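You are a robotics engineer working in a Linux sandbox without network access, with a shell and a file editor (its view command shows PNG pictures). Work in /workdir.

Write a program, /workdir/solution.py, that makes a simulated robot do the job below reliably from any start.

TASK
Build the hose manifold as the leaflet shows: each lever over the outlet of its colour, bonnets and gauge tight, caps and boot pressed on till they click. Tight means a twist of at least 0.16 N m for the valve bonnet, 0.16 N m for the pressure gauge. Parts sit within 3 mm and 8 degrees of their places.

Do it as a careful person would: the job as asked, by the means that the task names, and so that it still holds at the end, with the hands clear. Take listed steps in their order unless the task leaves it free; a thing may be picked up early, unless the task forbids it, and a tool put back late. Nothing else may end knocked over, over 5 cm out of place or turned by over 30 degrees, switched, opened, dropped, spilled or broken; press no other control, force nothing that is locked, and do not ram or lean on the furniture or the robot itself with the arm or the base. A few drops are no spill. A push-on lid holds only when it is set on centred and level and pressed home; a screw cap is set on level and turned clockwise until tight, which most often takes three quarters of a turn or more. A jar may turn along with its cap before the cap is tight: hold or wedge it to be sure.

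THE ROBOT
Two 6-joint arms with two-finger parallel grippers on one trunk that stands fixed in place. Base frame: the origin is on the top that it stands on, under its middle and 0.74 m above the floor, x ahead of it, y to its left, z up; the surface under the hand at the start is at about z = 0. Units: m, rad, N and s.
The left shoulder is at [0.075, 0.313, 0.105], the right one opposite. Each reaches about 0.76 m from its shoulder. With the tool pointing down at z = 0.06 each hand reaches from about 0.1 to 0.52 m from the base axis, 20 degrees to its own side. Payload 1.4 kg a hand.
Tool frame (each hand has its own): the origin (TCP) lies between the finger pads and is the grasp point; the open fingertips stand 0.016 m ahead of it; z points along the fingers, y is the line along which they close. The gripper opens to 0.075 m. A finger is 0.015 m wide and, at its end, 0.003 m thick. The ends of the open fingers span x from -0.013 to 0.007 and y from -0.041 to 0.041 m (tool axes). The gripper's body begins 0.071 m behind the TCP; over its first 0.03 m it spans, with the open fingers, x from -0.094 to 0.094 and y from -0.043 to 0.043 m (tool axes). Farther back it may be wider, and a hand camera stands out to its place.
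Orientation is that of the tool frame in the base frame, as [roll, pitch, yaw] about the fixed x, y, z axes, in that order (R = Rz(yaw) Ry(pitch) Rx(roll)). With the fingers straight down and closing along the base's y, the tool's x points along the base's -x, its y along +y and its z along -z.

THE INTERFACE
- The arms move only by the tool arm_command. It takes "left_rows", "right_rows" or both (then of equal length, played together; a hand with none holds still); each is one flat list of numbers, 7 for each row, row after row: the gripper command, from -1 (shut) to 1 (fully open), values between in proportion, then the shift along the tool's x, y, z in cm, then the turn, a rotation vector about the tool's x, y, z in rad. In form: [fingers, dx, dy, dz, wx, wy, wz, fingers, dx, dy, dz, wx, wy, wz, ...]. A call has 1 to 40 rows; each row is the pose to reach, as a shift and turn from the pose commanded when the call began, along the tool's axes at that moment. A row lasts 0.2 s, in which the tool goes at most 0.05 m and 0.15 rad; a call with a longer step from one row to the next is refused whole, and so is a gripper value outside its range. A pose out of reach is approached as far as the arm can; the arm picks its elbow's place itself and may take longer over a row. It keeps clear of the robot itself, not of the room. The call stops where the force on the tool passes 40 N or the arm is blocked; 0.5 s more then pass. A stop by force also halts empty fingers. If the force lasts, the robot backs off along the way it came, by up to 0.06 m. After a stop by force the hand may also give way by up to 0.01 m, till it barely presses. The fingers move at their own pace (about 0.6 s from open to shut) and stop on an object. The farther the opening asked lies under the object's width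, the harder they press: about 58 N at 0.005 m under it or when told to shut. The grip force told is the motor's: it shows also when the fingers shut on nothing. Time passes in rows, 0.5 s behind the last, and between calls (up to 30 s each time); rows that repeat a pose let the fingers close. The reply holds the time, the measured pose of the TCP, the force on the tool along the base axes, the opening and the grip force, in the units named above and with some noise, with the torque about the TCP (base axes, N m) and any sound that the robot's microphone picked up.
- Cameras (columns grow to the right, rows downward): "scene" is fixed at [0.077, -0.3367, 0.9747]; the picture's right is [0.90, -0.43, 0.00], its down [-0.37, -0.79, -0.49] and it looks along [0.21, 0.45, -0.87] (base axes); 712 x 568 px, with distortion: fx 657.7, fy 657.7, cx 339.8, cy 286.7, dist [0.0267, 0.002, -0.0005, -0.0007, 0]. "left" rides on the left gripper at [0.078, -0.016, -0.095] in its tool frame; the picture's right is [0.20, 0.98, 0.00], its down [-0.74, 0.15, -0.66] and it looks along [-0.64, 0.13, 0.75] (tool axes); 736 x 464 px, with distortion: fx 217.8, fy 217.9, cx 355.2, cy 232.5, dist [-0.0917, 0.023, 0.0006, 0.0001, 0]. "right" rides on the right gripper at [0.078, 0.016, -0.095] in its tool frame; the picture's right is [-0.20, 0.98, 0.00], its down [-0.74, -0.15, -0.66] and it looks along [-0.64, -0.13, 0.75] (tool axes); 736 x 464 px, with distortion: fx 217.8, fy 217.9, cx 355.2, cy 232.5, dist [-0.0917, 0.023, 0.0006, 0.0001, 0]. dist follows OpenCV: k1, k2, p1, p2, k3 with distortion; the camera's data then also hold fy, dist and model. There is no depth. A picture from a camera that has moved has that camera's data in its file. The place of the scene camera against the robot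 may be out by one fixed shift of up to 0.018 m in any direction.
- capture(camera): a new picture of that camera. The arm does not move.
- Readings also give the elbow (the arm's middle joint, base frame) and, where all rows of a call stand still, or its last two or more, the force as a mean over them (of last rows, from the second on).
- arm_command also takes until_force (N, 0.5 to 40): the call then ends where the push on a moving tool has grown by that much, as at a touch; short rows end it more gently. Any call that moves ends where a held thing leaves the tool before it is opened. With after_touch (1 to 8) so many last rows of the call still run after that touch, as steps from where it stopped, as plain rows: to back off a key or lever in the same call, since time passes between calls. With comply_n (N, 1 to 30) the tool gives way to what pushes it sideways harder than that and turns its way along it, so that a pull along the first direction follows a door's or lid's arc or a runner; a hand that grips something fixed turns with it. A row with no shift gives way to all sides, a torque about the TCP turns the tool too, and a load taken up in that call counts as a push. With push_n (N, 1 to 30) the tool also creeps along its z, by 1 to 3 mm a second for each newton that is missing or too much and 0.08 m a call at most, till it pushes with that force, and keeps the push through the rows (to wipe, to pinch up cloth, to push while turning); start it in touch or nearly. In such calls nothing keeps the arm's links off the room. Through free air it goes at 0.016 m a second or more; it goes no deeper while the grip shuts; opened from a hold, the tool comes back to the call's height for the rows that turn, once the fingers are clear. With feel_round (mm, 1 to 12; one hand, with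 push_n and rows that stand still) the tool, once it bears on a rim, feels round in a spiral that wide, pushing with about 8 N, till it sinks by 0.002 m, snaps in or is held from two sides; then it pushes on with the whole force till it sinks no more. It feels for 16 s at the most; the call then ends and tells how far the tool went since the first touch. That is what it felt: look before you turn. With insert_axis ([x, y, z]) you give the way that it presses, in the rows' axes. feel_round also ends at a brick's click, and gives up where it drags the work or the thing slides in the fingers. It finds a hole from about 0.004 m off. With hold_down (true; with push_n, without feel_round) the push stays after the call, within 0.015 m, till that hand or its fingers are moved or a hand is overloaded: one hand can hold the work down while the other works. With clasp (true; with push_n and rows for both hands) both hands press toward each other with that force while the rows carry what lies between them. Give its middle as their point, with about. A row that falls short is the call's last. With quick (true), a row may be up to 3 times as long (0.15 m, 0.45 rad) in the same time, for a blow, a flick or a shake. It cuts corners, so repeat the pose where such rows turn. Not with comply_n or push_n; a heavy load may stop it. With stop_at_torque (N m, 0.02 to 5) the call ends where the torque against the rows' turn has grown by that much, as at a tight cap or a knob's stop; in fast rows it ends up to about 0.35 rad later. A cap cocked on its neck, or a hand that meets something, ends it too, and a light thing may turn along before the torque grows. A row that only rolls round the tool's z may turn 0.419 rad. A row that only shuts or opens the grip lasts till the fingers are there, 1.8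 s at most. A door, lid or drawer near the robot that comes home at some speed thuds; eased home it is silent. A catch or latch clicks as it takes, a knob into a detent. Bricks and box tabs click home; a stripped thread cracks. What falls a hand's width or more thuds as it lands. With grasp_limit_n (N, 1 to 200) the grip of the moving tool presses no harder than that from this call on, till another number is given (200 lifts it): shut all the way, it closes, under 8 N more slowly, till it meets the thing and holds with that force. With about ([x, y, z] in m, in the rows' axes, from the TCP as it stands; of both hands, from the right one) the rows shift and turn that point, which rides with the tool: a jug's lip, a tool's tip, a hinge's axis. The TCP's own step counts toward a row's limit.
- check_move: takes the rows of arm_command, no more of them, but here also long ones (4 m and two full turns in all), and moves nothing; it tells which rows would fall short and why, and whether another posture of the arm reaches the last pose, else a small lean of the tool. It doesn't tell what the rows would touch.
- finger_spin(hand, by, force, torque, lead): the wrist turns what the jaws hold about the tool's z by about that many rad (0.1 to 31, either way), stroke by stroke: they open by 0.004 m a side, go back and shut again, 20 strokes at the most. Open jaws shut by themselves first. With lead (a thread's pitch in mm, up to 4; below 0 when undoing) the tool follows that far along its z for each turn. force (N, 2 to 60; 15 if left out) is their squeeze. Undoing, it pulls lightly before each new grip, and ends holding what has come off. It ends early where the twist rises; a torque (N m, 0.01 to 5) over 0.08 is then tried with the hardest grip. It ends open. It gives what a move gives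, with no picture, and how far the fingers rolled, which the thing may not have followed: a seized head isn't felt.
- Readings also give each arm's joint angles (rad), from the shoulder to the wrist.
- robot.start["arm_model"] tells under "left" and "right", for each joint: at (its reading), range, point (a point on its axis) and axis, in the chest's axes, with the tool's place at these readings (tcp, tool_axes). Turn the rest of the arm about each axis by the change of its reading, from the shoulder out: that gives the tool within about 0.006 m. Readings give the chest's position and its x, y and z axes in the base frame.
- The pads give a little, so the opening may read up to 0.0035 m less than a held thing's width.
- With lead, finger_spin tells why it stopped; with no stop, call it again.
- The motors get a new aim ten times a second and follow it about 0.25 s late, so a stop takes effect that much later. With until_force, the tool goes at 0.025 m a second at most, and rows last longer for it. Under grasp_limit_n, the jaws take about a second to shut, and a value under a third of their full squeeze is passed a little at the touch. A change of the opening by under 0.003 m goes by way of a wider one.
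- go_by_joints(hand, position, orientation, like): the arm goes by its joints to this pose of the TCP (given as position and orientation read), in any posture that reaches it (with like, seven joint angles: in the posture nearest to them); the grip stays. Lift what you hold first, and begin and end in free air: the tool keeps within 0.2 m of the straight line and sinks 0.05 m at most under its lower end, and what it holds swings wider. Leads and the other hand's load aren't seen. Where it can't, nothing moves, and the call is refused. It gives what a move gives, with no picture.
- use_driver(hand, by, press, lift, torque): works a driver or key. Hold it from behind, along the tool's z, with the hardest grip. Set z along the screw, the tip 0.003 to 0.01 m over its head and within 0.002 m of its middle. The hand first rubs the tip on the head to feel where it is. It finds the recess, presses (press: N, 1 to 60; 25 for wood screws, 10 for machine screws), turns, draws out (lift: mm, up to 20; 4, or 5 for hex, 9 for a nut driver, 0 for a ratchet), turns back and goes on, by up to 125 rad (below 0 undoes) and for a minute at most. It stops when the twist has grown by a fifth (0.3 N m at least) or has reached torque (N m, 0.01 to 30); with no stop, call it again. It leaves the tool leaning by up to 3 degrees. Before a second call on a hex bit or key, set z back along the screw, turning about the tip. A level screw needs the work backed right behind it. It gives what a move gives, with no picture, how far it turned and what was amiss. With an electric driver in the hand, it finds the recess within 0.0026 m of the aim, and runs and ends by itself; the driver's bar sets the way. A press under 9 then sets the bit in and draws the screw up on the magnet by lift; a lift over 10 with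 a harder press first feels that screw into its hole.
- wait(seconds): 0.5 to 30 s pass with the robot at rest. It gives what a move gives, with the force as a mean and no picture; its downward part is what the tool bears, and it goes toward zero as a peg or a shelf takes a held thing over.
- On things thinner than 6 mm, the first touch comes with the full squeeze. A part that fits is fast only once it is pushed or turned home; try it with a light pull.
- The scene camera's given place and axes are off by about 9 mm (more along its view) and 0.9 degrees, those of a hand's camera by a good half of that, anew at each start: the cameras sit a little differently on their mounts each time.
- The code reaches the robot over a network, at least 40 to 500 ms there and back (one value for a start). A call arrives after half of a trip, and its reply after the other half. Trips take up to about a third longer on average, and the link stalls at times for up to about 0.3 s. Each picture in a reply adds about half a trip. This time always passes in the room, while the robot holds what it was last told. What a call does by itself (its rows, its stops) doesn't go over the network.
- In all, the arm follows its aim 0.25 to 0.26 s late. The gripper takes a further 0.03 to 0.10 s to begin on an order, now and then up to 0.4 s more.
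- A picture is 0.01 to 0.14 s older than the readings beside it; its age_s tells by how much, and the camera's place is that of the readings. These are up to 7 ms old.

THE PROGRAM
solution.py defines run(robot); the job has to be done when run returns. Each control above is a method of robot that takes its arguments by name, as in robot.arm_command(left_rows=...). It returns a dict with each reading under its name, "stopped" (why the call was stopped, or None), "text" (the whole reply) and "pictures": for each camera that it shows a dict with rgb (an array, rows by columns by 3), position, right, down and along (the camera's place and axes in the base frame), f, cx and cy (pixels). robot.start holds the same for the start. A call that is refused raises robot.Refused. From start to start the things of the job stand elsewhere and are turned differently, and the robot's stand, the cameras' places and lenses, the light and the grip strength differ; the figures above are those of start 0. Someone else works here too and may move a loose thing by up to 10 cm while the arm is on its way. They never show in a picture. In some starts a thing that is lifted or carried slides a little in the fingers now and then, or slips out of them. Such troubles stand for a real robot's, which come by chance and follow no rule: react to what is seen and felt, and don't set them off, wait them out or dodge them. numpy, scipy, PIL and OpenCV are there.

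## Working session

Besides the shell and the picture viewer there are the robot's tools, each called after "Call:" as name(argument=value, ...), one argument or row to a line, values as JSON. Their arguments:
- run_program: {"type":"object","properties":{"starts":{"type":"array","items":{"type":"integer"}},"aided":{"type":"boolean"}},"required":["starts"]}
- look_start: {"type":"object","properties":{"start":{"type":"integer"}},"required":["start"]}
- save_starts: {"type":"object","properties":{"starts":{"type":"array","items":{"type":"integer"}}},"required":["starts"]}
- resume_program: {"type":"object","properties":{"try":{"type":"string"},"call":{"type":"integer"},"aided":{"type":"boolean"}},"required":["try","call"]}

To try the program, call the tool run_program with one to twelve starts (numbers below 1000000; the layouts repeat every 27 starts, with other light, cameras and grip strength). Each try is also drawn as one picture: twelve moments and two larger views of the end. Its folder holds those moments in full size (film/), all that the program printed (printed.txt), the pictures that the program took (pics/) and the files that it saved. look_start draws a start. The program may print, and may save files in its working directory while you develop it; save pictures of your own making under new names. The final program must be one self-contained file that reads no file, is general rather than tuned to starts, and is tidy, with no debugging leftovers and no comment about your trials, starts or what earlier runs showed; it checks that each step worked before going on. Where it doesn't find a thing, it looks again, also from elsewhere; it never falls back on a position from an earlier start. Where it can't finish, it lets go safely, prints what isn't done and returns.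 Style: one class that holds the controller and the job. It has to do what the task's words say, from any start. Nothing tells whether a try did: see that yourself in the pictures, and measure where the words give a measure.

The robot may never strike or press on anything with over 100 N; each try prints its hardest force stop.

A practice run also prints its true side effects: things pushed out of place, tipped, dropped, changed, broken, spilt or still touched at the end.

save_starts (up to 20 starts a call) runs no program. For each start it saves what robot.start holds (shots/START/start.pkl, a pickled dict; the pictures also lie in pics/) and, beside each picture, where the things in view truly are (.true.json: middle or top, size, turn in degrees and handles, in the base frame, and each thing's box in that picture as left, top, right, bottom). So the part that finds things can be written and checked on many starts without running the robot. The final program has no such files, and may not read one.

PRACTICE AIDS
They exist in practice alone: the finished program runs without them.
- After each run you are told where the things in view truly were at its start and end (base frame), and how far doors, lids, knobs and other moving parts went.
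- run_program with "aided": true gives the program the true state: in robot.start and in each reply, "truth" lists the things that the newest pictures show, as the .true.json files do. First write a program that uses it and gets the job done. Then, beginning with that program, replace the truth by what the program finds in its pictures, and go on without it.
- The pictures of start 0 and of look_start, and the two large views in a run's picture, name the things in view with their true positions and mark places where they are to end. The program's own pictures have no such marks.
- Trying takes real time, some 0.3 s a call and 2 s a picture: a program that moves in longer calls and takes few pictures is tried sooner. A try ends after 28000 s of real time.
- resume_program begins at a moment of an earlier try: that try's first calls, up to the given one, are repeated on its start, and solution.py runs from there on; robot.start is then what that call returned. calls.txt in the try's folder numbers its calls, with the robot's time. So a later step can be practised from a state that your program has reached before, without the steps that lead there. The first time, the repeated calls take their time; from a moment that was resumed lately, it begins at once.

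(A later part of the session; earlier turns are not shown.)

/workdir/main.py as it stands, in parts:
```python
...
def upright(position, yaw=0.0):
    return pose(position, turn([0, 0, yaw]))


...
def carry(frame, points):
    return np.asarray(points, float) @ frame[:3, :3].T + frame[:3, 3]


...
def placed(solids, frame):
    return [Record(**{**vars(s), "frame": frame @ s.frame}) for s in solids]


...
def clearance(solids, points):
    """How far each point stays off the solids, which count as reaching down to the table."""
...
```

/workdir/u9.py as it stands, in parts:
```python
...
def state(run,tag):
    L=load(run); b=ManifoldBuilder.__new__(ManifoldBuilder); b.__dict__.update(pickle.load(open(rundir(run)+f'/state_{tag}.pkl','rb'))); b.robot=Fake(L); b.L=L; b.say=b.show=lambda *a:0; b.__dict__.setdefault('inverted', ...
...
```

```bash
cd /workdir; sed -n 441,880p src/e_job.py
```

```text
            if self.sees(self.look(arm), thing):
                break
            self.say("   look2 failed") #D
        sighting = thing.sightings[-1] #D
        self.say("   look2", (self.resting_frame(sighting) - frame)[:3, 3], "%.2f" % sighting.score, "depth z %.1f" % (1000 * sighting.frame[2, 3])) #D
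        hand, in_hand = self.grasp_poses(grasp, self.close_frame(thing, 0.0, 0.0035))
        if part.grip:
            self.steer(arm, hand[:3, 3], 0.001, height_tolerance=0.0012)
        for _ in range(0 if part.grip else 2):
            self.steer(arm, hand[:3, 3] - self.dip_drift(arm, 0.007), 0.001, height_tolerance=0.002)
            self.touch_down(arm)
            arm.touches.append(Record(q=arm.q, slope=None))
            hand, in_hand = self.grasp_poses(grasp, self.close_frame(thing, self.tip_height(arm), 0.001))
            self.say("   TOUCH %s %.1f" % (arm.name, 1000 * self.tip_height(arm)), "r %.2f" % norm((hand[:3, 3] - arm.base)[:2]), (hand - self.tip(arm))[:3, 3]) #D
            if norm((hand - self.tip(arm))[:2, 3]) < 0.003:
                break
        in_hand = inv(self.tip(arm)) @ hand @ in_hand
        in_hand[1, 3] -= carry(in_hand, (grasp.along, 0, part.grip))[1]
        self.grip(arm, thing.kind, in_hand, grasp.along)
        self.things = [other for other in self.things if norm(other.middle - thing.middle) > 0.02]
        self.tried.clear()
        self.glide(arm, moved(self.tip(arm), UP * 0.03), rest=2)
        self.see_held(self.look(arm), depth=0.0015 if part.grip else 0.0004)
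        return True

    def close_frame(self, thing, table, doubt):
        """Where a thing rests by its last sighting, on a table at about that height. The flatter the camera looks at
        it, the more its size in the picture counts instead."""
        sighting = thing.sightings[-1]
        middle = carry(sighting.frame, middle_of(thing.kind))
        steepness = (sighting.view.pose[2, 3] - middle[2]) / sighting.distance
        by_size = np.clip(middle[2] - thing.middle[2], -0.008, 0.008)
        return self.resting_frame(sighting, table + (by_size - table) / (1 + (0.0025 * steepness / doubt) ** 2))

    def sees(self, view, thing):
        return any(shown is thing for shown in self.update_map(view, thing.middle))

    def grip(self, arm, kind, in_hand, along=0.0):
        width = HANDLE_WIDTH if along else PARTS[kind].width
        self.rest(arm, 0)
        self.say("   width", arm.width, in_hand[:3, 3]) #D
        if not -0.001 < arm.width - width < 0.002:
            self.rest(arm, self.opening_for(kind))
            raise Trouble(f"the fingers did not get hold of the {kind}")
        arm.held = Record(kind=kind, frame=in_hand, width=arm.width, along=along, lay=self.tip(arm) @ in_hand)

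    def let_go(self, arm, opening):
        arm.held = None
        self.rest(arm, opening)

    def turn_over(self, arm):
        """Stands the held lever on its handle's end and lets it tip onto its other side, toward the hand."""
        kind, lane = arm.held.kind, [(x, 0, 0.07 * (x < -0.04)) for x in np.arange(-0.25, 0.12, 0.02)]

        def merit(flat):
            obstacles = self.obstacles(arm, flat[:3, 3], reach=0.3)
            room = self.room_for(arm, flat @ TOPPLING @ inv(arm.held.frame), self.opening_for(kind), obstacles)
            return min(room, 0.2 * clearance(obstacles, carry(flat, lane)).min())

        flat = max((upright(arm.base + polar(heading, reach), heading)
                    for heading in rad(np.arange(-60, 46, 3)) for reach in (0.35, 0.38, 0.41, 0.44)), key=merit)
        self.say("turn over", flat[:3, 3], "%.1f" % (1000 * merit(flat))) #D
        if merit(flat) < 0.003:
            raise Trouble(f"there is no room to turn the {kind} over")
        self.glide(arm, moved(self.tip(arm), UP * 0.19))
        self.put_down(arm, flat, TOPPLING)
        self.unsteady.add(kind)

    def put_down(self, arm, frame=None, lean=np.eye(4)):
        """Puts the held thing down so that it comes to rest at frame; lean is its pose from there as it is let go."""
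        kind, frame = arm.held.kind, self.free_place(arm) if frame is None else frame
        stance = frame @ lean
        self.say("put down", kind, frame[:3, 3], "%.0f" % np.degrees(wrap(bearing(frame[:3, 0]) - bearing(self.left.base - frame[:3, 3]))), frame[:3, 2]) #D
        self.fly(arm, moved(stance, UP * 0.03) @ inv(arm.held.frame))
        self.see_held(self.look(arm))
        self.glide(arm, moved(stance, UP * 0.008) @ inv(arm.held.frame), 0.008)
        self.touch_down(arm)
        self.truth(kind.split()[-1]) #D
        self.enter_thing(kind, moved(frame, (self.tip(arm) @ arm.held.frame - stance)[:3, 3] * [1, 1, 0]), 10)
        self.let_go(arm, self.opening_for(kind))
        self.glide(arm, moved(self.tip(arm), UP * 0.05))

    # ---------------------------------------------------------------- mounting

    def see_held(self, view, depth=0.0, blockers=()):
        """Fits the held thing anew. Its distance from the camera shows badly, so unless it has slid down in the
        fingers, that changes only by about depth."""
        held, tip = view.arm.held, self.tip(view.arm)
        frame, solids, heading = tip @ held.frame, shape_of(held.kind), 0.03 * ("lever" in held.kind)
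        ray = unit(frame[:3, 3] - view.pose[:3, 3])
        across = unit(np.cross(ray, UP))
        near, score = fit(view, solids, frame, [0.001, 0.001, depth, 0.02, 0.02, heading], 4, blockers,
                          axes=np.c_[across, np.cross(ray, across), ray])
        if score < 0.6:
            slid, better = fit(view, solids, frame, [0.0007, 0.0007, 0.006, 0.1, 0.1, heading], 16, blockers,
                               pivot=(held.along, 0, PARTS[held.kind].grip))
            if better > score + 0.15:
                near, score = slid, better
                self.say("    SLID") #D
        self.say("    held %.2f" % score, (inv(tip) @ near)[:3, 3], "axis", near[:2, 2]) #D
        self.show(view, solids, near, blockers) #D
        if score > 0.4:
            held.frame = inv(tip) @ near

    def see_station(self, view, station, blockers, search=5):
        frame, score = fit(view, station.solids, station.frame, [0.002, 0.002, 0, 0, 0, 0], search, blockers)
        self.show(view, station.solids, frame, blockers) #D
        self.say("    station %.2f" % score, (frame - station.frame)[:3, 3]) #D
        if score > 0.35:
            station.frame = frame

    def aim_at(self, station, search=5):
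        """Looks at the held thing and at its place."""
        arm, view = self.left, self.look(self.left)
        self.see_held(view, blockers=placed(station.solids, station.frame))
        self.see_station(view, station, placed(SHAPES[arm.held.kind], self.tip(arm) @ arm.held.frame), search)

    def held_foot(self):
        return carry(self.tip(self.left), self.left.held.frame[:3, 3])

    def lower_to(self, station, height, heading):
        self.glide(self.left, self.holding(self.left.held.frame, station.frame[:3, 3] + UP * height, heading), 0.005)

    def lifts_off(self, height):
        """Lifts the held part's foot to about this height; False if something holds it down."""
        arm = self.left
        self.dip(arm, self.held_foot()[2] - height)
        if self.held_foot()[2] > height - 0.0035:
            return True
        rise = -self.dip(arm, self.held_foot()[2] - height - 0.007)
        self.say("    pull %.1f" % (1000 * rise), self.reply["left_wrist_force"]) #D
        self.rest(arm)
        return rise > 0.003

    def thread_catches(self, station, heading):
        """Gives the held part a first twist, and tries with a pull whether its thread has caught."""
        arm, foot, hand = self.left, self.held_foot(), self.tip(self.left)
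        self.follow(arm, self.joint_path(arm, [upright(foot - UP * 0.003, -angle) @ pose(-foot) @ hand
                                               for angle in np.linspace(0, FIRST_TWIST, 7)[1:]]))
        self.say("    twisted", self.held_foot() - foot, self.reply["left_wrist_force"]) #D
        height = PARTS[arm.held.kind].edges[-1] + 0.006
        if not self.lifts_off(height):
            return True
        self.lower_to(station, height, heading)
        return False

    def slide_held(self, rise):
        """Moves the estimate of the held part along the camera's line of sight, so that it comes higher by rise."""
        arm, tip = self.left, self.tip(self.left)
        ray = self.held_foot() - (tip @ arm.mount)[:3, 3]
        arm.held.frame = inv(tip) @ moved(tip @ arm.held.frame, ray / ray[2] * rise)

    def pass_edge(self, station, edge, heading):
        """Works the held part's foot down past an edge, peck by peck, till it is through or its thread has caught.

        Where the part first stops on the edge, that tells how far from the camera it truly is."""
        arm, part = self.left, PARTS[self.left.held.kind]
        ahead, threaded = polar(bearing(-self.tip(arm)[:3, 0])), part.turns and edge == part.edges[-1]
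        stop = None
        for attempt, (along, across) in enumerate(SEARCH):
            if self.held_foot()[2] < edge + 0.003:
                self.lifts_off(edge + 0.006)
            if attempt and edge == part.edges[0] and (attempt == 1 or stop > edge):
                self.slide_held(np.clip(edge - 0.0006 - stop, -0.003, 0.003))
            if attempt in (0, 1, 5):
                self.aim_at(station)
            goal = station.frame[:3, 3] + UP * edge + (along * ahead + across * np.cross(UP, ahead)) * MM
            self.steer(arm, goal - self.dip_drift(arm, 0.004), 0.0004, arm.held.frame[:3, 3])
            self.dip(arm, self.held_foot()[2] - edge + 0.01, rows=4)
            stop = self.held_foot()[2]
            self.say("   peck %s %.0f" % (arm.held.kind, edge * 1000), attempt, (along, across), self.held_foot() - station.frame[:3, 3] - UP * edge, "lag", (arm.aim - arm.q)[1:2]) #D
            if not self.fast and norm((self.held_foot() - goal)[:2]) > 0.006:
                continue
            if threaded and stop < edge + 0.004 and self.thread_catches(station, heading):
                return
            if self.fast or not threaded and stop < edge - min(0.005, 0.6 * (edge - part.home)):
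                return
        raise Trouble(f"the {arm.held.kind} would not go on")

    def bring(self, station, heading):
        """Brings the held part over its station."""
        arm, top = self.left, top_of(station.solids)
        self.fly(arm, self.holding(arm.held.frame, station.frame[:3, 3] + UP * (top + 0.014), heading))
        self.aim_at(station, search=8)
        if (self.tip(arm) @ arm.held.frame)[2, 2] < np.cos(rad(2.5)):
            self.lower_to(station, top + 0.009, heading)
        self.steer(arm, station.frame[:3, 3] + UP * (top + 0.007), 0.001, arm.held.frame[:3, 3], 0.002)

    def set_on(self, station, heading):
        """Works the held part down onto its station."""
        part = PARTS[self.left.held.kind]
        for edge in part.edges:
            if self.held_foot()[2] > edge + 0.014:
                self.lower_to(station, edge + 0.005, heading)
            if self.held_foot()[2] > edge - 0.006:
                self.pass_edge(station, edge, heading)
        low = max(part.home, 0.08 - part.grip) + 0.002 * part.turns
        for _ in range(3):
            if self.held_foot()[2] > low + 0.004:
                self.lower_to(station, low, heading)
                self.say("    lowered", self.held_foot() - station.frame[:3, 3]) #D

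    def screw(self, station, kind, free_turns):
        """Turns the part on a station clockwise, stroke by stroke, till it is tight; briskly for its free turns."""
        arm, part, opening = self.left, PARTS[kind], self.opening_for(kind) - 0.006
        obstacles, height = self.obstacles_round(station), self.held_foot()[2]
        sink = (height - part.home) / (2 * np.pi * part.turns)
        outward, turned, enough = bearing(station.frame[:3, 3] - arm.base), 0.0, 0.55
        self.let_go(arm, opening)

        def hand(angle, tilt):
            above = max(height - sink * turned, part.home) + part.grip
            return hand_pose(station.frame[:3, 3] + UP * above, outward + angle, tilt)

        def angle_now():
            return wrap(bearing(-self.tip(arm)[:3, 0]) - outward)

        def strokes(first, last, step):
            return self.joint_path(arm, [hand(a, tilt) for a in np.linspace(first, last, int(abs(last - first) / step) + 2)[1:]])

        def stroke_end(side, tilt):
            blocked = (a for a in rad(np.arange(20, 61, 5)) if self.room_for(arm, hand(side * a, tilt), opening, obstacles, 0.004) < 0.006)
            return side * (next(blocked, rad(65)) - rad(5))

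        tilt = max(rad([12, 17, 22, 27, 32]), key=lambda t: stroke_end(1, t) - stroke_end(-1, t) - t)
        most, least = stroke_end(1, tilt), stroke_end(-1, tilt)
        self.say("screw", kind, np.degrees(tilt), np.degrees(most), np.degrees(least)) #D
        self.glide(arm, hand(angle_now(), tilt), rest=0)
        while turned < 2 * np.pi * (part.turns + 1.5):
            self.follow(arm, strokes(angle_now(), most, 0.125), opening, rest=1)
            self.steer(arm, hand(most, tilt)[:3, 3], 0.002, height_tolerance=0.002, tries=2)
            self.rest(arm, 0)
            if abs(arm.width - part.width) > 0.004:
                raise Trouble(f"the fingers lost the {kind}")
            start = angle_now()
            step = 0.12 if turned + start - least < 2 * np.pi * free_turns else 0.07
            if not self.follow(arm, strokes(start, least, step), rest=0, stop_at_torque=0.25) or self.twist() > 0.3:
                stop = angle_now()
                for extra in rad(np.arange(2, 13, 2)):
                    self.follow(arm, self.joint_path(arm, [hand(stop - extra, tilt)]))
                    self.say("    more %.2f" % self.twist(), "%.1f" % np.degrees(stop - angle_now())) #D
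                    if self.twist() > enough:
                        self.say("   tight after %.2f turns" % ((turned + start - angle_now()) / 2 / np.pi)) #D
                        self.fast = True
                        return self.rest(arm)
                if self.twist() > 0.3:  # the fingers slip before the twist is that high
                    enough = max(enough - 0.08, 0.33)
            turned += max(start - angle_now(), 0.2)
            self.say("   stroke %.2f" % (turned / 2 / np.pi), "%.2f" % self.twist(), self.tip(arm)[:3, 3] - hand(least, tilt)[:3, 3]) #D
            self.rest(arm, opening)
        raise Trouble(f"the {kind} does not tighten")

    def twist(self):
        return self.reply["left_torque"][2]

    def click_home(self, kind):
        point = carry(self.left.held.frame, (0, 0, PARTS[kind].grip))
        for force in (8, 13, 18, 23, 28):
            if not self.fast:
                self.press(self.left, force, point)
        if not self.fast:
            raise Trouble(f"the {kind} did not click")

    def square_plug(self, valve, heading):
        """Turns a plug till its flats lie along heading, as the width of a grip on them tells."""
        arm, place = self.left, valve.frame[:3, 3] + UP * 0.101
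        tilt = next((t for t in rad(np.arange(8, 40, 3)) if all(self.joints_for(
            arm, hand_pose(place + UP * 0.01, heading + np.pi + a, t)) is not None for a in (-0.25, 0.25))), rad(40))
        way = -np.sign(wrap(heading - bearing(arm.base - place))) or 1

        def hand(angle, above=0.0):
            return hand_pose(valve.frame[:3, 3] + UP * (0.101 + above), heading + np.pi + angle, tilt)

        self.fly(arm, hand(0, 0.035), 0.03)
        self.see_station(self.look(arm), valve, (), 8)
        self.glide(arm, hand(0), 0.01)
        for _ in range(10):
            self.steer(arm, hand(0)[:3, 3], 0.001, tries=4)
            self.rest(arm, 0)
            self.say("   flats", arm.width) #D
            self.truth("plug") #D
            if arm.width < 0.0074:
                self.rest(arm, 0.03)
                return
            self.glide(arm, hand(way * rad(26)))
            self.rest(arm, 0.03)
            self.glide(arm, hand(0), rest=2)
        raise Trouble("a plug would not turn")

    def swing_lever(self, valve, angle):
        """Pushes a lever, which points off its outlet by angle, round with the shut fingertips."""
        arm, outlet, side = self.left, bearing(-self.body[:3, 0]), np.sign(angle)

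        def hand(angle, gap=0.0, height=0.093):
            place = carry(upright(valve.frame[:3, 3], outlet + angle), (0.056, side * (0.0173 + gap), height))
            return hand_pose(place, bearing(place - arm.base), rad(12))

        self.say("   swing %.1f" % np.degrees(angle)) #D
        self.fly(arm, hand(angle, 0.007, 0.13), 0)
        self.glide(arm, hand(angle, 0.007), 0.01)
        self.follow(arm, self.joint_path(arm, [hand(a) for a in np.linspace(angle, side * 0.03, int(abs(angle) / 0.07) + 3)]))
        self.steer(arm, hand(0)[:3, 3], 0.001, height_tolerance=0.003, tries=3)
        self.glide(arm, hand(0, 0.006, 0.1), 0.005)
        self.glide(arm, hand(0, 0.006, 0.13))
        valve.heading = outlet

    def fit_on(self, view, station, kind):
        """How clearly a picture shows a part on a station, and where."""
        solids, home, fixed, found = shape_of(kind), PARTS[kind].home, self.fixtures(), []
        self.see_station(view, station, placed(solids, upright(station.frame[:3, 3] + UP * home, station.heading)))
        own = placed(station.solids, station.frame)
        for height in np.arange(home, top_of(station.solids) + 0.003, 0.009):
            frame, edges = fit(view, solids, upright(station.frame[:3, 3] + UP * height, station.heading),
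                               [0.0004, 0.0004, 0.004, 0, 0, 0.1 * ("lever" in kind)], 6, own)
            colour = colour_match(view, solids, frame, own + fixed[:1])[0]
            found.append((edges + 0.3 * colour - 2 * abs(frame[2, 3] - home), frame))
        score, frame = max(found, key=lambda f: f[0])
        self.show(view, solids, frame, own) #D
        self.say("  CHECK", kind, "%.2f" % score, frame[:3, 3] - station.frame[:3, 3] - UP * home, "heading %.1f" % np.degrees(wrap(bearing(frame[:3, 0]) - station.heading)), "fast" * self.fast, " ".join("%.2f" % f[0] for f in found)) #D
        return score, frame

    def seen_on(self, station, kind):
        """Where a part stands on a station; None if it isn't there, seen from three sides."""
        arm, foot = self.left, station.frame[:3, 3]
        for aside in rad([0, 35, -35]):
            if aside or norm(self.tip(arm)[:2, 3] - foot[:2]) > 0.03 or self.tip(arm)[2, 3] < 0.11:
                self.fly(arm, hand_pose(foot + UP * TRAVEL_HEIGHT, bearing(foot - arm.base) + aside, rad(10)), WIDEST)
            score, frame = self.fit_on(self.look(arm), station, kind)
            self.truth(kind.split()[-1]) #D
            if score > 0.6:
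                return frame
        return None

    def take_again(self, station, kind, frame):
        """Grips a part that stands on its station but isn't home; returns which way it points."""
        arm, part, foot = self.left, PARTS[kind], frame[:3, 3]
        for tilt in rad(np.arange(11, 33, 3)):
            in_hand = inv(hand_pose(UP * max(part.grip, 0.003), np.pi, tilt))
            heading, room = self.mounting_heading(kind, in_hand, station)
            if room > (AMPLE_ROOM if tilt < rad(28) else LEAST_ROOM):
                hand = self.holding(in_hand, foot, heading)
                self.fly(arm, moved(hand, UP * 0.04), self.opening_for(kind))
                self.glide(arm, hand, 0.01)
                self.steer(arm, hand[:3, 3], 0.001)
                self.grip(arm, kind, in_hand)
                self.see_held(self.look(arm), 0.0015, placed(station.solids, station.frame))
                return heading
        raise Trouble(f"the {kind} is out of reach")

    # ---------------------------------------------------------------- the job

    def mount(self, kind, station, frame):
        """Puts a part in its place. If it already stands on its station, frame tells where."""
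        arm, part = self.left, PARTS[kind]
        if frame is None:
            self.fast = False
            if "lever" in kind:
                station.heading = self.lever_heading(kind, station)
                self.square_plug(station, station.heading)
            heading = self.fetch(kind, station)
            self.bring(station, heading)
        else:
            heading = self.take_again(station, kind, frame)
        self.set_on(station, heading)
        if part.turns:
            self.screw(station, kind, part.turns - 0.5 if frame is None else 0)
        if part.clicks:
            self.click_home(kind)
        self.let_go(arm, self.opening_for(kind))
        self.glide(arm, moved(self.tip(arm), UP * 0.045), 0.01)

    def free_hands(self):
        """Lifts the hands clear after a mishap, and puts down what they hold."""
        for arm in self.arms:
            try:
                if not arm.held and arm.opening == 0:
                    self.rest(arm, min(arm.width + 0.02, WIDEST))
                self.rise(arm)
                if arm.held:
                    self.put_down(arm)
            except (Trouble, self.robot.Refused) as trouble:
                print(f"{arm.name} hand: {trouble}")
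                self.say("TROUBLE freeing", trouble) #D

    def install(self, kind, station):
        """Mounts a part, again and again till it is seen to sit right."""
        part, frame, outlet, self.station = PARTS[kind], None, bearing(-self.body[:3, 0]), station
        for _ in range(7):
            try:
                if "lever" in kind and frame is not None and frame[2, 3] < part.home + part.proud:
                    self.swing_lever(station, wrap(bearing(frame[:3, 0]) - outlet))
                else:
                    self.mount(kind, station, frame)
            except (Trouble, self.robot.Refused) as trouble:
                print(f"{kind}: {trouble}")
                self.say("TROUBLE", trouble) #D
                self.free_hands()
                if self.left.held or self.right.held:
                    break
            frame = self.seen_on(station, kind)
            if frame is None or frame[2, 3] > part.home + part.proud or ((part.turns or part.clicks) and not self.fast):
                continue
            if "lever" not in kind or abs(wrap(bearing(frame[:3, 0]) - outlet)) < rad(3):
                station.solids = station.solids + placed(shape_of(kind), upright(UP * part.home, np.pi))
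                station.done.append(kind)
                return
        raise DeadEnd(f"the {kind} could not be mounted")

    def steps(self):
        """The leaflet's steps in their order, the farthest valve first."""
        valves = sorted(self.valves, key=lambda valve: -norm(valve.frame[:3, 3] - self.left.base))
        return [*product(("plug", "ring", "bonnet"), valves), ("gauge", self.port), ("boot", self.port),
                *product(["collar"], valves), *((valve.name + " lever", valve) for valve in valves), *product(["cap"], valves)]

    def build(self):
        """Does the job, or as much of it as can be done in order, and leaves the hands clear."""
        steps = None
        try:
            self.survey()
            steps = self.steps()
            while steps:
                self.install(*steps[0])
                steps.pop(0)
            print("The manifold is built.")
        except (Trouble, DeadEnd, self.robot.Refused) as trouble:
            left = "all of the job" if steps is None else ", ".join(f"{kind} ({station.name})" for kind, station in steps)
            print(f"Stopped, as {trouble}. Not done: {left}.")
            self.free_hands()
        for arm in self.arms:
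            try:
                self.park(arm)
            except (Trouble, self.robot.Refused) as trouble:
                print(f"{arm.name} hand: {trouble}")


def run(robot):
    ManifoldBuilder(robot).build()
```

```bash
cd /workdir; cat rec.py; cat x8.py; cat u9.py; cat seg.sh sum.sh
```

```text
import pickle,numpy as np,cv2,glob,os,sys,time
np.set_printoptions(precision=4,suppress=True,linewidth=200)
class Rec:
    """Proxy that logs every call (pictures without pixels)."""
    def __init__(s,robot): s.r=robot; s.start=robot.start; s.Refused=robot.Refused; s.log=[('start',{},s.strip(robot.start))]; s.lags=[]
    def strip(s,r): return {k:({c:{a:b for a,b in p.items() if a!='rgb'} for c,p in v.items()} if k=='pictures' else v) for k,v in r.items()}
    def __getattr__(s,name):
        def f(**kw):
            r=getattr(s.r,name)(**kw); s.log.append((name,kw,s.strip(r))); return r
        return f
    def save(s): pickle.dump(s.log,open('log.pkl','wb')); pickle.dump(s.lags,open('lags.pkl','wb'))
def rundir(run):
    """'-' = newest, '12.5' = call 12 start 5, '-.5' = newest call, start 5"""
    run=str(run); n,_,k=run.partition('.')
    if n=='-': n=sorted(glob.glob('/workdir/runs/*'))[-1].split('/')[-1][:3]
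    return sorted(glob.glob(f'/workdir/runs/{int(n):03d}_*'+(f'start{k}' if k else '')))[0]
def load(run):
    d=rundir(run); L=pickle.load(open(d+'/log.pkl','rb')); F=sorted(glob.glob(d+'/pics/*.png'),key=lambda f:int(os.path.basename(f).split('_')[0]))
    F=F[len(F)-sum(len(r.get('pictures') or {}) for n,k,r in L[1:]):]; i=0
    for name,kw,r in L:
        for c,p in (r.get('pictures') or {}).items():
            if name=='start': p['file']=d+f'/pics/000_{c}.png'
            else: p['file']=F[i]; i+=1
    return L
def pixels(p):
    if 'rgb' not in p: p['rgb']=np.ascontiguousarray(cv2.imread(p['file'])[...,::-1])
    return p
def mont(ims,out='/workdir/v/a.png',cols=2,labels=None,scale=1):
    ims=[cv2.resize(np.ascontiguousarray(i[...,::-1]),None,fx=scale,fy=scale,interpolation=cv2.INTER_CUBIC if scale>1 else cv2.INTER_AREA) for i in ims]
    H=max(i.shape[0] for i in ims);W=max(i.shape[1] for i in ims)
    ims=[cv2.copyMakeBorder(i,0,H-i.shape[0],0,W-i.shape[1],0) for i in ims]
    for k,i in enumerate(ims): cv2.putText(i,str(labels[k] if labels else k),(4,14),0,0.45,(0,255,255),1)
    ims+=[ims[0]*0]*(-len(ims)%cols)
    cv2.imwrite(out,np.vstack([np.hstack(ims[k:k+cols]) for k in range(0,len(ims),cols)]))
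def devclass(Base):
    import main
    class D(Base):
        def say(s,*a):
            f=lambda x: '['+' '.join('%.1f'%(1000*k) for k in x)+']' if isinstance(x,np.ndarray) else '%.4g'%x if isinstance(x,float) else str(x)
            print(len(s.robot.log)+s.__dict__.get('base',0)-1,*map(f,a),file=OUT,flush=True)
            if a[0]=='TROUBLE':
                s.troubles=s.__dict__.get('troubles',0)+1
                if s.troubles>=MAXT[0]: raise Abort()
            if s.reply['time']>MAXT[1]: MAXT[1]=1e9; raise Abort()
        def show(s,view,solids,frame,blockers=()):
            SHOW.append((len(s.robot.log)-1,main.outline(view,solids,frame,blockers)[1].astype(np.float32)))
        def keep(s,tag):
            for v in s.shots: v.image=v.colours=v.open=None
            d={k:v for k,v in s.__dict__.items() if k!='robot'}; d['base']=len(s.robot.log)+s.__dict__.get('base',0)-1
            pickle.dump(d,open(f'state_{tag}.pkl','wb')); s.say('== checkpoint',tag)
        def truth(s,name):
            T=[t for t in s.robot.log[-1][2].get('truth') or [] if name in t['name']]; p=s.tip(s.left)[:3,3]
            if T: t=min(T,key=lambda t:np.linalg.norm(t['centre']-p)); s.say('    TRUTH',name,t['centre'],t.get('yaw'),t.get('tilt'),t['foot_top_z'])
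    return D
class Abort(Exception): pass
SHOW=[]; OUT=None; MAXT=[3,1e9]
def start(robot,state=None):
    global OUT
    import main
    OUT=open('out.txt','w'); robot=Rec(robot); D=devclass(main.ManifoldBuilder)
    if state is None: return D(robot)
    b=D.__new__(D); b.__dict__.update(pickle.load(open(rundir(state[0])+f'/state_{state[1]}.pkl','rb'))); b.robot=robot; robot.log[0][1]['base']=b.base; b.troubles=0; b.__dict__.setdefault('tried',[]); b.__dict__.setdefault('inverted',set()); return b
def finish(b):
    b.robot.save(); pickle.dump(SHOW,open('show.pkl','wb'))
def whole(robot,state=None,only=None,limit=1500,troubles=3,seconds=4000,prep=None):
    """The job, going on with the other stations after a failure, with a checkpoint after each step."""
    import main,traceback,shutil
    MAXT[:]=troubles,seconds
    b=start(robot,state); shutil.copy(main.__file__,'main_copy.txt'); failed=[]; t0=time.time()
    try:
        if state is None: b.survey(); b.keep('survey')
        if prep: prep(b)
        for kind,st in b.steps():
            if kind in st.done or st.name in failed: continue
            if only and not only(kind,st): continue
            if len(b.robot.log)>limit: b.say('LIMIT'); break
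            b.say('=====',kind,st.name,'t=%.0f real=%.0f'%(b.reply['time'],time.time()-t0))
            try: b.install(kind,st); b.keep(kind.split()[-1]+'_'+st.name)
            except (main.Trouble,main.DeadEnd) as e: b.say('FAILED',kind,st.name,e); failed.append(st.name)
            finish(b)
        if 'truth' in b.robot.start:
            f=b.valves[1].frame[:3,3]; b.fly(b.left,main.hand_pose(f*[0.9,1,1]+[0,0,0.2],main.bearing(f-b.left.base),0.2),0.075); T=b.robot.capture(camera='left')['truth']
            B=next(t for t in T if 'body' in t['name']); F=np.linalg.inv(main.upright(np.array(B['centre'])*[1,1,0],np.radians(B['yaw']+90)))
            b.say('FINAL',' '.join('%s(%.0f,%.0f,%.0f%s%s)'%(t['name'].split()[-1],*main.carry(F,t['centre'])*1000,',y%.0f'%np.degrees(main.wrap(np.radians(t['yaw']-B['yaw']))) if 'lever' in t['name'] else '',',t%d'%t['tilt'] if t['tilt']>2 else '') for t in sorted(T,key=lambda t:t['name']) if t['centre'][2]>0.06))
        for a in b.arms: b.park(a)
        b.say('END',failed,'t=%.0f real=%.0f'%(b.reply['time'],time.time()-t0))
    except Abort: b.say('ABORT','t=%.0f'%b.reply['time'])
    except Exception: b.say('CRASH',traceback.format_exc())
    finally: finish(b)
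def hardest(robot,port=True,valve=True,**kw):
    """one valve and the port, with the worst placed parts"""
    import main
    B=main.ManifoldBuilder; plan=B.plan; drag=B.drag
    def hard(b,t):
        r=min(np.linalg.norm((t.middle-a.base)[:2]) for a in b.arms); return max((r-0.4)/0.28,(0.25-r)/0.16,(0.2-np.linalg.norm(t.middle[:2]))/0.1)
    def ok(b,t):
        T=[o for o in b.things if o.kind==t.kind and o.support>0.7] or [t]
        if any(o.support>=10 and len(o.sightings)<3 for o in T): return t.support>=10 and len(t.sightings)<3
        return t is max(T,key=lambda o:hard(b,o))
    B.plan=lambda b,T,st: plan(b,[t for t in T if ok(b,t)],st)
    B.drag=lambda b,t,a: ok(b,t) and drag(b,t,a)
    steps=B.steps
    def some(b):
        c=max((t for t in b.things if 'lever' in t.kind),key=lambda t:hard(b,t)).kind.split()[0]
        return [(k,s) for k,s in steps(b) if s.name==c and valve or s.name=='port' and port]
    B.steps=some; whole(robot,**kw)
def tipping(robot,**kw):
    """tips parts over on purpose, then mounts just those"""
    import main
    B=main.ManifoldBuilder; plan,drag,steps,install,stances=B.plan,B.drag,B.steps,B.install,main.stances; others=[]
    ok=lambda t: all(np.linalg.norm(t.middle-o)>0.015 for o in others)
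    B.plan=lambda b,T,st: plan(b,[t for t in T if ok(t)],st)
    B.drag=lambda b,t,a: ok(t) and drag(b,t,a)
    B.steps=lambda b:[(k,s) for k,s in steps(b) if k in('plug','ring','bonnet') and s is b.valves[1] or k=='gauge']
    def inst(b,kind,st):
        if kind!='ring':
            b.station=st; b.unsteady.add(kind); T=sorted((t for t in b.things if t.kind==kind and t.support>0.7),key=lambda t:abs(np.linalg.norm(t.middle-b.left.base)-0.33))
            others[:]=[t.middle for t in T[1:]]; b.mounting_heading=lambda *a:(0,-1)
            for angle in (90,180)[:1 if kind=='plug' else 2]:
                main.stances=lambda k,f:[main.tipped(k,s*angle) for s in (1,-1)]
                for _ in range(3):
                    try:
                        g=b.plan([max((t for t in b.things if t.kind==kind and ok(t)),key=lambda t:t.support)],st)
                        if g is None: b.say('no grasp to tip'); break
                        if b.pick(g): b.put_down(g.arm); break
                    except main.Trouble as e: b.say('TROUBLE tipping',e); break
            main.stances=stances; del b.mounting_heading
            b.things=[t for t in b.things if t.kind!=kind or not ok(t)]; b.say('-- tipped')
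            for v in b.tour(b.left,9):
                S=[t for t in b.update_map(v) if t.kind==kind and ok(t)]
                if S: b.say('   seen',*['%s %.0f %.2f'%((t.middle*1000).round(),np.degrees(np.arccos(t.frame[2,2])),t.sightings[-1].score) for t in S])
                if any(t.support>1.2 for t in S): break
            b.truth(kind)
        install(b,kind,st)
    B.install=inst; whole(robot,**kw)
def sync(b,forget=None):
    for a in b.arms: b.note(a,b.robot.start); b.note(a,b.robot.start); a.in_step=False; a.parked=False; a.aim=a.q
    b.things=[t for t in b.things if t.kind!=forget]
def flipping(robot,count=2,**kw):
    """turns levers upside down on purpose, then fetches them"""
    import main
    B=main.ManifoldBuilder; steps,tell=B.steps,B.tell_side; forced=set()
    B.steps=lambda b:[(k,s) for k,s in steps(b) if 'lever' in k][:count]
    def told(b,t):
        tell(b,t)
        if t.kind not in forced and t.kind not in b.unsteady: forced.add(t.kind); b.inverted.add(t.kind); b.say('   forced')
    B.tell_side=told
    def inst(b,kind,st):
        b.station=st; b.unsteady.add(kind); st.heading=b.lever_heading(kind,st)
        for _ in range(2):
            try: b.fetch(kind,st); b.put_down(b.left); return
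            except (main.Trouble,robot.Refused) as e: b.say('TROUBLE',e); b.free_hands()
    B.install=inst; whole(robot,**kw)
from rec import *
import main
for run in sys.argv[1:]:
    L=load(run); last={}; out=[]
    marks={int(l.split()[0]):' '.join(l.split()[2:5]) for l in open(rundir(run)+'/out.txt') if '=====' in l}
    for i,(n,k,r) in enumerate(L):
        if i in marks and ('lever' in marks[i] or 'cap' in marks[i]): out.append('\n  |%d %s'%(i,marks[i]))
        T=r.get('truth') or []; B=next((t for t in T if 'body' in t['name']),None)
        if n!='capture' or not B: continue
        for t in T:
            if 'lever' in t['name'] and 0.095<t['centre'][2]<0.103:
                p=main.carry(np.linalg.inv(main.upright(np.array(B['centre'])*[1,1,0],np.radians(B['yaw']+90))),t['centre']); key=round(p[1]/0.095); y=round(np.degrees(main.wrap(np.radians(t['yaw']-B['yaw']))))
                if abs(last.get(key,99)-y)>1: out.append('%d:v%d=%d'%(i,key,y)); last[key]=y
    print(run,*out)
from off import *
def state(run,tag):
    L=load(run); b=ManifoldBuilder.__new__(ManifoldBuilder); b.__dict__.update(pickle.load(open(rundir(run)+f'/state_{tag}.pkl','rb'))); b.robot=Fake(L); b.L=L; b.say=b.show=lambda *a:0; b.__dict__.setdefault('inverted',set()); return b
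if __name__=='__main__':
  ims=[]
  for run,tag,i,P in (('35.50','survey',65,(.5125,.7738)),('35.33','plug_green',114,(.619,.641)),('35.47','plug_blue',88,(.61,.55)),('35.48','plug_blue',92,(.176,.448)),('35.49','plug_blue',94,(.346,.654)),('35.34','survey',68,(.1595,.3315))):
    b=state(run,tag); v=view(b,i); t=min(b.things,key=lambda t:norm(t.middle[:2]-P)); S=SHAPES[t.kind][:2]; items=[(S,t.frame)]
    for search in (6,20):
        f,e=fit(v,S,t.frame,[0.01,0.01,0.004,0.012,0.012,0],search,pivot=middle_of(t.kind)); print(run,search,'%.2f'%e,(1000*(f-t.frame)[:3,3]).round(1),np.round(colour_match(v,S,f),2))
    px=project(v,t.middle); roi=(px[0]-60,px[1]-60,120,120); ims.append(draw(v,items+[(S,f,'',())],2,roi))
    ims.append(draw(Record(image=PAL[v.colours].astype(np.float32),open=v.open),[],2,roi,mask=True))
  mont(ims,cols=6)
#!/bin/sh
# seg.sh RUN.START from to [grep -v pattern]
r=$(printf %03d ${1%.*}); awk -v a=$2 -v b=$3 '$1>=a && $1<=b' runs/${r}_start${1#*.}/out.txt | grep -vE "head pan|${4:-^$}" | sed -E 's/ +/ /g'
#!/bin/sh
# sum.sh RUN [starts]: short account of each try
r=$(printf %03d $1); shift
for d in $(ls -d runs/${r}_start*); do k=${d#*start}; if [ -n "$1" ] && ! echo " $* " | grep -q " $k "; then continue; fi
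echo "## $k ($((k%27))): $(grep -E "=====|TROUBLE|FAILED|CRASH|ABORT|END|Stopped|dragged|not seen|gone|search|no room|look2 failed|>>|swing" $d/out.txt | grep -vE "head pan|torque grew|heard: snap|left the tool" | sed -E 's/ +/ /g; s/ real=.*//; s/===== ([a-z]+ lever|[a-z]+) [a-z]+ t=([0-9]+)/\1@\2/; s/(green|yellow|blue) lever/lever/; s/dragged to.*/dragged/; s/stopped in row [0-9]+ //' | cut -c1-80 | tr '\n' ';')"; done
```

```bash
cd /workdir; export OMP_NUM_THREADS=1 OPENBLAS_NUM_THREADS=1; python3 x8.py 43.133 43.113 43.131; ls runs/043_start133 | head -50
```

```text
43.133 
  |819 blue lever blue 
  |907 yellow lever yellow 907:v-1=0 
  |990 green lever green 990:v0=0 
  |1031 cap blue t=1655 1031:v1=0 
  |1058 cap yellow t=1690 
  |1113 cap green t=1781 1125:v0=-8
43.113 
  |829 blue lever blue 
  |905 yellow lever yellow 905:v-1=-1 
  |975 green lever green 975:v0=0 
  |1032 cap blue t=2014 1032:v1=0 
  |1055 cap yellow t=2050 
  |1077 cap green t=2085 1092:v-1=-7
43.131 
  |888 blue lever blue 
  |951 yellow lever yellow 951:v-1=0 
  |1058 green lever green 1058:v0=0 1087:v-1=-3 
  |1134 cap blue t=1863 1134:v1=0 
  |1179 cap yellow t=1932 
  |1203 cap green t=1969
calls.txt
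film
film.png
lags.pkl
log.pkl
main_copy.txt
out.txt
pics
printed.txt
show.pkl
solution.py
state_bonnet_blue.pkl
state_bonnet_green.pkl
state_bonnet_yellow.pkl
state_boot_port.pkl
state_cap_blue.pkl
state_cap_green.pkl
state_cap_yellow.pkl
state_collar_blue.pkl
state_collar_green.pkl
state_collar_yellow.pkl
state_gauge_port.pkl
state_lever_blue.pkl
state_lever_green.pkl
state_lever_yellow.pkl
state_plug_blue.pkl
state_plug_green.pkl
state_plug_yellow.pkl
state_ring_blue.pkl
state_ring_green.pkl
state_ring_yellow.pkl
state_survey.pkl
```

```bash
cd /workdir; export OMP_NUM_THREADS=1 OPENBLAS_NUM_THREADS=1; cat > y1.py <<'E'
from u9 import *
for run,a,z,vi in (('43.133',1113,1126,0),('43.113',1077,1093,-1),('43.131',1058,1088,-1)):
    b=state(run,'cap_blue'); v=b.valves[1-vi]
    lever=carry(v.frame@upright(UP*0.093,np.pi),[(x,y,z) for x in np.arange(0.03,0.0877,0.004) for y in (-0.0093,0.0093) for z in (0.002,0.013)])
    S=placed(SHAPES['blue lever'],v.frame@upright(UP*0.093,np.pi))
    for i in range(a,z):
        n,k,r=b.L[i]
        if n!='arm_command': continue
        arm=b.left if 'left_rows' in k else b.right
        q=np.array(r[arm.name+'_joint angles'])[JOINTS]; tip=b.tip(arm,q); loc=carry(inv(tip),lever)
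        f=FINGER_POINTS+[0,r[arm.name+'_width']/2,0]; P=np.vstack([f,f*[1,-1,1],PALM_POINTS]); c=clearance(S,carry(tip,P))
        print(run,i,arm.name,(tip[:3,3]*1000).round(),'clear %.0f at'%(1000*c.min()),(P[c.argmin()]*1000).round(),'lever end in hand',(loc[-4:].mean(0)*1000).round())
E
python3 y1.py; ./seg.sh 43.133 1113 1126 "steer|touch "
```

```text
43.133 1114 left [294. 176.  89.] clear 35 at [-38.  20. -29.] lever end in hand [-54. -10.  19.]
43.133 1116 left [323. 160.  89.] clear 14 at [-22. -20. -15.] lever end in hand [-27.  -9.   3.]
43.133 1117 left [321. 160.  16.] clear 3 at [-69. -20. -59.] lever end in hand [-65.  -8. -60.]
43.133 1119 left [327. 156.   9.] clear 2 at [-46. -20. -37.] lever end in hand [-62.  -8. -69.]
43.133 1120 left [327. 157.   4.] clear 2 at [-46. -20. -37.] lever end in hand [-65.  -8. -74.]
43.133 1121 left [326. 157.   4.] clear 2 at [-46. -20. -37.] lever end in hand [-65.  -8. -74.]
43.133 1122 left [326. 156.   5.] clear 3 at [-46. -20. -37.] lever end in hand [-64.  -8. -73.]
43.133 1123 left [325. 163.   6.] clear -9 at [-69.  -9. -59.] lever end in hand [-66. -13. -72.]
43.133 1124 left [326. 164.  36.] clear -3 at [-46.  -9. -37.] lever end in hand [-51. -15. -46.]
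43.113 1078 left [274. 137.  88.] clear 29 at [-38.  20. -29.] lever end in hand [-49.  -9.  14.]
43.113 1080 left [305. 128.  87.] clear 6 at [-22. -20. -15.] lever end in hand [-22. -11.  -3.]
43.113 1081 left [302. 126.  17.] clear 2 at [-46. -20. -37.] lever end in hand [-59.  -8. -63.]
43.113 1083 left [308. 125.  10.] clear 1 at [-30. -20. -22.] lever end in hand [-58.  -8. -71.]
43.113 1084 left [309. 125.  10.] clear 2 at [-30. -20. -22.] lever end in hand [-57.  -8. -71.]
43.113 1085 left [310. 124.  11.] clear 2 at [-22. -20. -15.] lever end in hand [-56.  -8. -71.]
43.113 1086 left [309. 124.  10.] clear 2 at [-37. -20. -37.] lever end in hand [-56.  -8. -72.]
43.113 1087 left [308. 125.   5.] clear 2 at [-30. -20. -22.] lever end in hand [-59.  -8. -77.]
43.113 1088 left [308. 125.   5.] clear 2 at [-37. -20. -37.] lever end in hand [-59.  -8. -76.]
43.113 1089 left [308. 125.   5.] clear 2 at [-30. -20. -22.] lever end in hand [-59.  -8. -77.]
43.113 1090 left [307. 126.   5.] clear -8 at [-46.  -9. -37.] lever end in hand [-60.  -9. -76.]
43.113 1091 left [308. 127.  36.] clear -9 at [-46.  -9. -37.] lever end in hand [-44. -11. -50.]
43.131 1059 left [411. 360. 131.] clear 134 at [ 95. -44. -87.] lever end in hand [  92. -189.   19.]
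43.131 1061 left [411. 357.  96.] clear 131 at [  0. -45. -56.] lever end in hand [  87. -187.  -15.]
43.131 1062 left [414. 358.  98.] clear 132 at [  0. -45. -56.] lever end in hand [  89. -188.  -15.]
43.131 1063 left [413. 357.  99.] clear 131 at [  0. -45. -56.] lever end in hand [  89. -187.  -12.]
43.131 1064 left [414. 357. 101.] clear 132 at [  0. -45. -56.] lever end in hand [  91. -187.  -12.]
43.131 1065 left [414. 357. 101.] clear 132 at [ 95. -44. -87.] lever end in hand [  91. -187.  -12.]
43.131 1066 left [414. 358. 100.] clear 133 at [  0. -45. -56.] lever end in hand [  90. -188.  -12.]
43.131 1067 left [266. 473. 168.] clear 202 at [ 95. -44. -87.] lever end in hand [ 156. -284.   31.]
43.131 1068 right [358.  78.  84.] clear 38 at [ -8.  53. -58.] lever end in hand [-32.  83.  -2.]
43.131 1070 right [387.  92.  89.] clear 27 at [-38.  31. -29.] lever end in hand [ -1.  86. -13.]
43.131 1071 right [383.  92.  17.] clear 14 at [-84.  34. -74.] lever end in hand [-39.  84. -75.]
43.131 1073 right [384.  90.   7.] clear 12 at [-92.  35. -81.] lever end in hand [-42.  84. -85.]
43.131 1074 right [384.  92.   8.] clear 13 at [-84.  34. -74.] lever end in hand [-41.  84. -83.]
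43.131 1075 right [385.  93.   8.] clear 12 at [-84.  34. -74.] lever end in hand [-41.  83. -83.]
43.131 1076 right [384.  94.   6.] clear 12 at [-75.  44. -87.] lever end in hand [-42.  82. -85.]
43.131 1077 right [385.  93.   7.] clear 12 at [-84.  34. -74.] lever end in hand [-41.  83. -84.]
43.131 1078 right [380.  90.   7.] clear 12 at [-92.  35. -81.] lever end in hand [-45.  83. -83.]
43.131 1079 right [378.  90.   9.] clear 14 at [-92.  35. -81.] lever end in hand [-45.  83. -80.]
43.131 1080 right [378.  90.   9.] clear 14 at [-92.  35. -81.] lever end in hand [-45.  83. -80.]
43.131 1081 right [379.  92.  13.] clear 15 at [-84.  34. -74.] lever end in hand [-43.  82. -75.]
43.131 1082 right [378.  91.   5.] clear 12 at [-92.  35. -81.] lever end in hand [-47.  82. -84.]
43.131 1083 right [377.  90.   3.] clear 12 at [-92.  35. -81.] lever end in hand [-48.  82. -85.]
43.131 1084 right [377.  90.   3.] clear 12 at [-92.  35. -81.] lever end in hand [-48.  82. -85.]
43.131 1085 right [378.  91.   4.] clear 13 at [-75.  44. -87.] lever end in hand [-47.  82. -84.]
43.131 1086 right [379.  90.  34.] clear 28 at [-41.  44. -87.] lever end in hand [-33.  83. -58.]
1113 station 0.57 [-0.5 1.1 -0.0]
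1113 CHECK cap 0.88 [-0.0 -0.2 0.6] heading 0.0 fast 0.88 0.87
1113 TRUTH cap [0.431, 0.143, 0.118] -125 0 [0.111, 0.124]
1113 == checkpoint cap_yellow
1113 ===== cap green t=1781 real=1987
1113 pick cap left [320.7 160.2 5.1] yaw 0 tilt 31 skew 0 room 3 direct
1115 look1 [-0.2 -0.1 -0.0] 0.83
1118 look2 [-1.6 0.5 0.0] 0.65 depth z -2.3
1122 TOUCH left 0.2 r 0.30 [-2.3 1.5 -1.0]
1123 width 0.0179 [8.8 0.0 1.4]
1125 held 0.65 [8.2 0.2 1.0] axis [13.1 -20.2]
```

```bash
cd /workdir; ./seg.sh 43.134 1120 1400 "steer|touch |held |station " | cut -c1-150 | head -120
```

```text
1165 drag yellow lever left [563.3 -198.2 11.1] [-21.6 12.6 0.0] [589.1 -583.3 -559.2]
1169 look1 [-2.1 -2.1 -0.0] 0.78
1177 on top [3.9 -3.3 21.9]
1177 TRUTH lever [0.572, -0.217, 0.011] -121 90 [-0.001, 0.023]
1178 >> stopped in row 12 (left hand): the arm was blocked (hand on something outside); the commanded pose is now the measured one
1178 dragged to [-19.1 13.6 -0.6] [-2.3, 2.0, 1.9]
1180 search yellow lever
1231 drag yellow lever left [545.0 -185.0 11.1] [21.9 -12.1 0.0] [586.2 -586.3 -559.2]
1235 look1 [-1.0 -1.5 0.0] 0.79
1242 on top [2.9 -1.5 22.5]
1242 TRUTH lever [0.554, -0.203, 0.011] -120 90 [-0.001, 0.023]
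1243 >> stopped in row 12 (left hand): the arm was blocked (hand on something outside); the commanded pose is now the measured one
1243 dragged to [16.3 -13.9 -1.3] [-0.9, 0.4, 1.1]
1245 drag yellow lever left [559.6 -200.0 11.1] [-22.0 11.9 0.0] [586.0 -586.5 -559.2]
1249 look1 [-1.5 2.0 0.0] 0.74
1255 on top [1.4 -3.6 23.2]
1255 TRUTH lever [0.569, -0.218, 0.011] -121 90 [-0.001, 0.023]
1256 dragged to [-21.7 15.0 -7.0] [7.7, -5.1, 7.7]
1258 drag yellow lever left [538.0 -184.1 11.1] [21.6 -12.5 0.0] [582.4 -590.0 -559.2]
1260 look1 [5.3 -1.5 0.0] 0.77
1266 on top [1.1 -3.1 22.9]
1266 TRUTH lever [0.552, -0.202, 0.011] -120 90 [-0.001, 0.023]
1267 >> stopped in row 12 (left hand): the arm was blocked (hand on something outside); the commanded pose is now the measured one
1267 dragged to [16.7 -13.1 -1.2] [-0.7, -0.1, 2.0]
1269 drag yellow lever left [558.6 -197.7 11.1] [-22.0 11.9 0.0] [586.7 -585.7 -559.2]
1273 look1 [1.9 1.3 0.0] 0.77
1280 on top [0.9 -3.5 22.9]
1280 TRUTH lever [0.568, -0.217, 0.011] -121 90 [-0.001, 0.023]
1281 dragged to [-22.7 15.5 -6.6] [8.5, -5.0, 7.9]
1283 FAILED yellow lever yellow no yellow lever is within reach
1283 ===== green lever green t=2240 real=2234
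1290 flats 0.0066
1290 TRUTH plug [0.433, 0.302, 0.068] 89 0 [0.016, 0.12]
1291 pick green lever left [302.6 -82.3 7.5] yaw -25 tilt 16 skew 0 room 11 direct
1293 look1 [0.1 0.8 0.0] 0.61
1295 look2 [2.3 -0.2 0.0] 0.56 depth z -3.5
1300 TOUCH left 0.5 r 0.51 [0.9 1.3 -0.3]
1301 width 0.0221 [3.9 0.0 1.9]
1313 peck green lever 120 0 (0, 0) [0.3 -0.0 -8.5] lag [19.2]
1318 peck green lever 111 0 (0, 0) [0.0 -0.6 -7.6] lag [22.1]
1319 lowered [-0.7 0.8 92.6]
1322 CHECK green lever 0.96 [-0.1 0.3 -1.5] heading -0.6 0.96 0.70 0.57 0.45
1322 TRUTH lever [0.395, 0.302, 0.099] -91 4 [0.088, 0.11]
1322 == checkpoint lever_green
1322 ===== cap blue t=2299 real=2281
1323 check 32 every row is in reach
1324 check 32 every row is in reach
1325 check 32 every row is in reach
1326 check 32 every row is in reach
1327 check 32 every row is in reach
1328 check 32 every row is in reach
1329 check 32 every row is in reach
1330 check 32 every row is in reach
1331 check 32 every row is in reach
1332 check 32 every row is in reach
1333 check 32 every row is in reach
1333 pick cap left [134.3 -151.4 5.1] yaw 0 tilt 10 skew 0 room 9 direct
1335 look1 [0.6 0.6 0.0] 0.72
1337 look2 [2.5 -0.6 0.0] 0.73 depth z -0.4
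1342 TOUCH left 0.3 r 0.46 [1.2 1.1 -0.1]
1343 width 0.0178 [2.5 0.0 1.3]
1353 peck cap 120 0 (0, 0) [-0.1 0.4 -9.3] lag [27.1]
1354 >> heard: snap
1354 press 8 [417.3 110.4 111.1] [5.1, -2.8, 13.9]
1358 CHECK cap 0.98 [-0.2 0.1 0.6] heading 0.0 fast 0.96 0.98
1358 TRUTH cap [0.507, -0.224, 0.007] 95 0 [0.0, 0.013]
1358 == checkpoint cap_blue
1358 ===== cap green t=2338 real=2322
1358 pick cap left [511.1 -28.1 5.1] yaw 15 tilt 28 skew 0 room 12 direct
1360 look1 [3.0 -0.9 0.0] 0.81
1363 look2 [-4.3 3.5 0.0] 0.68 depth z -1.8
1369 TOUCH left 0.5 r 0.56 [-1.1 1.7 -0.7]
1370 width 0.0179 [7.0 0.0 1.9]
1380 peck cap 120 0 (0, 0) [0.2 0.0 -8.5] lag [22.1]
1381 >> heard: snap
1381 press 8 [418.3 302.1 113.3] [-1.2, 1.5, 8.5]
1385 CHECK cap 0.94 [0.2 0.3 -0.8] heading 0.0 fast 0.94 0.62
1385 TRUTH cap [0.507, -0.224, 0.007] 95 0 [0.0, 0.013]
1385 == checkpoint cap_green
1387 FINAL ring(-30,0,71) ring(-30,-94,71) ring(-31,96,71) collar(-30,0,88) collar(-30,96,88) collar(-29,-94,88) bonnet(-30,0,73) bonnet(-30,-95,73) l
1388 END ['yellow'] t=2384 real=2363
```

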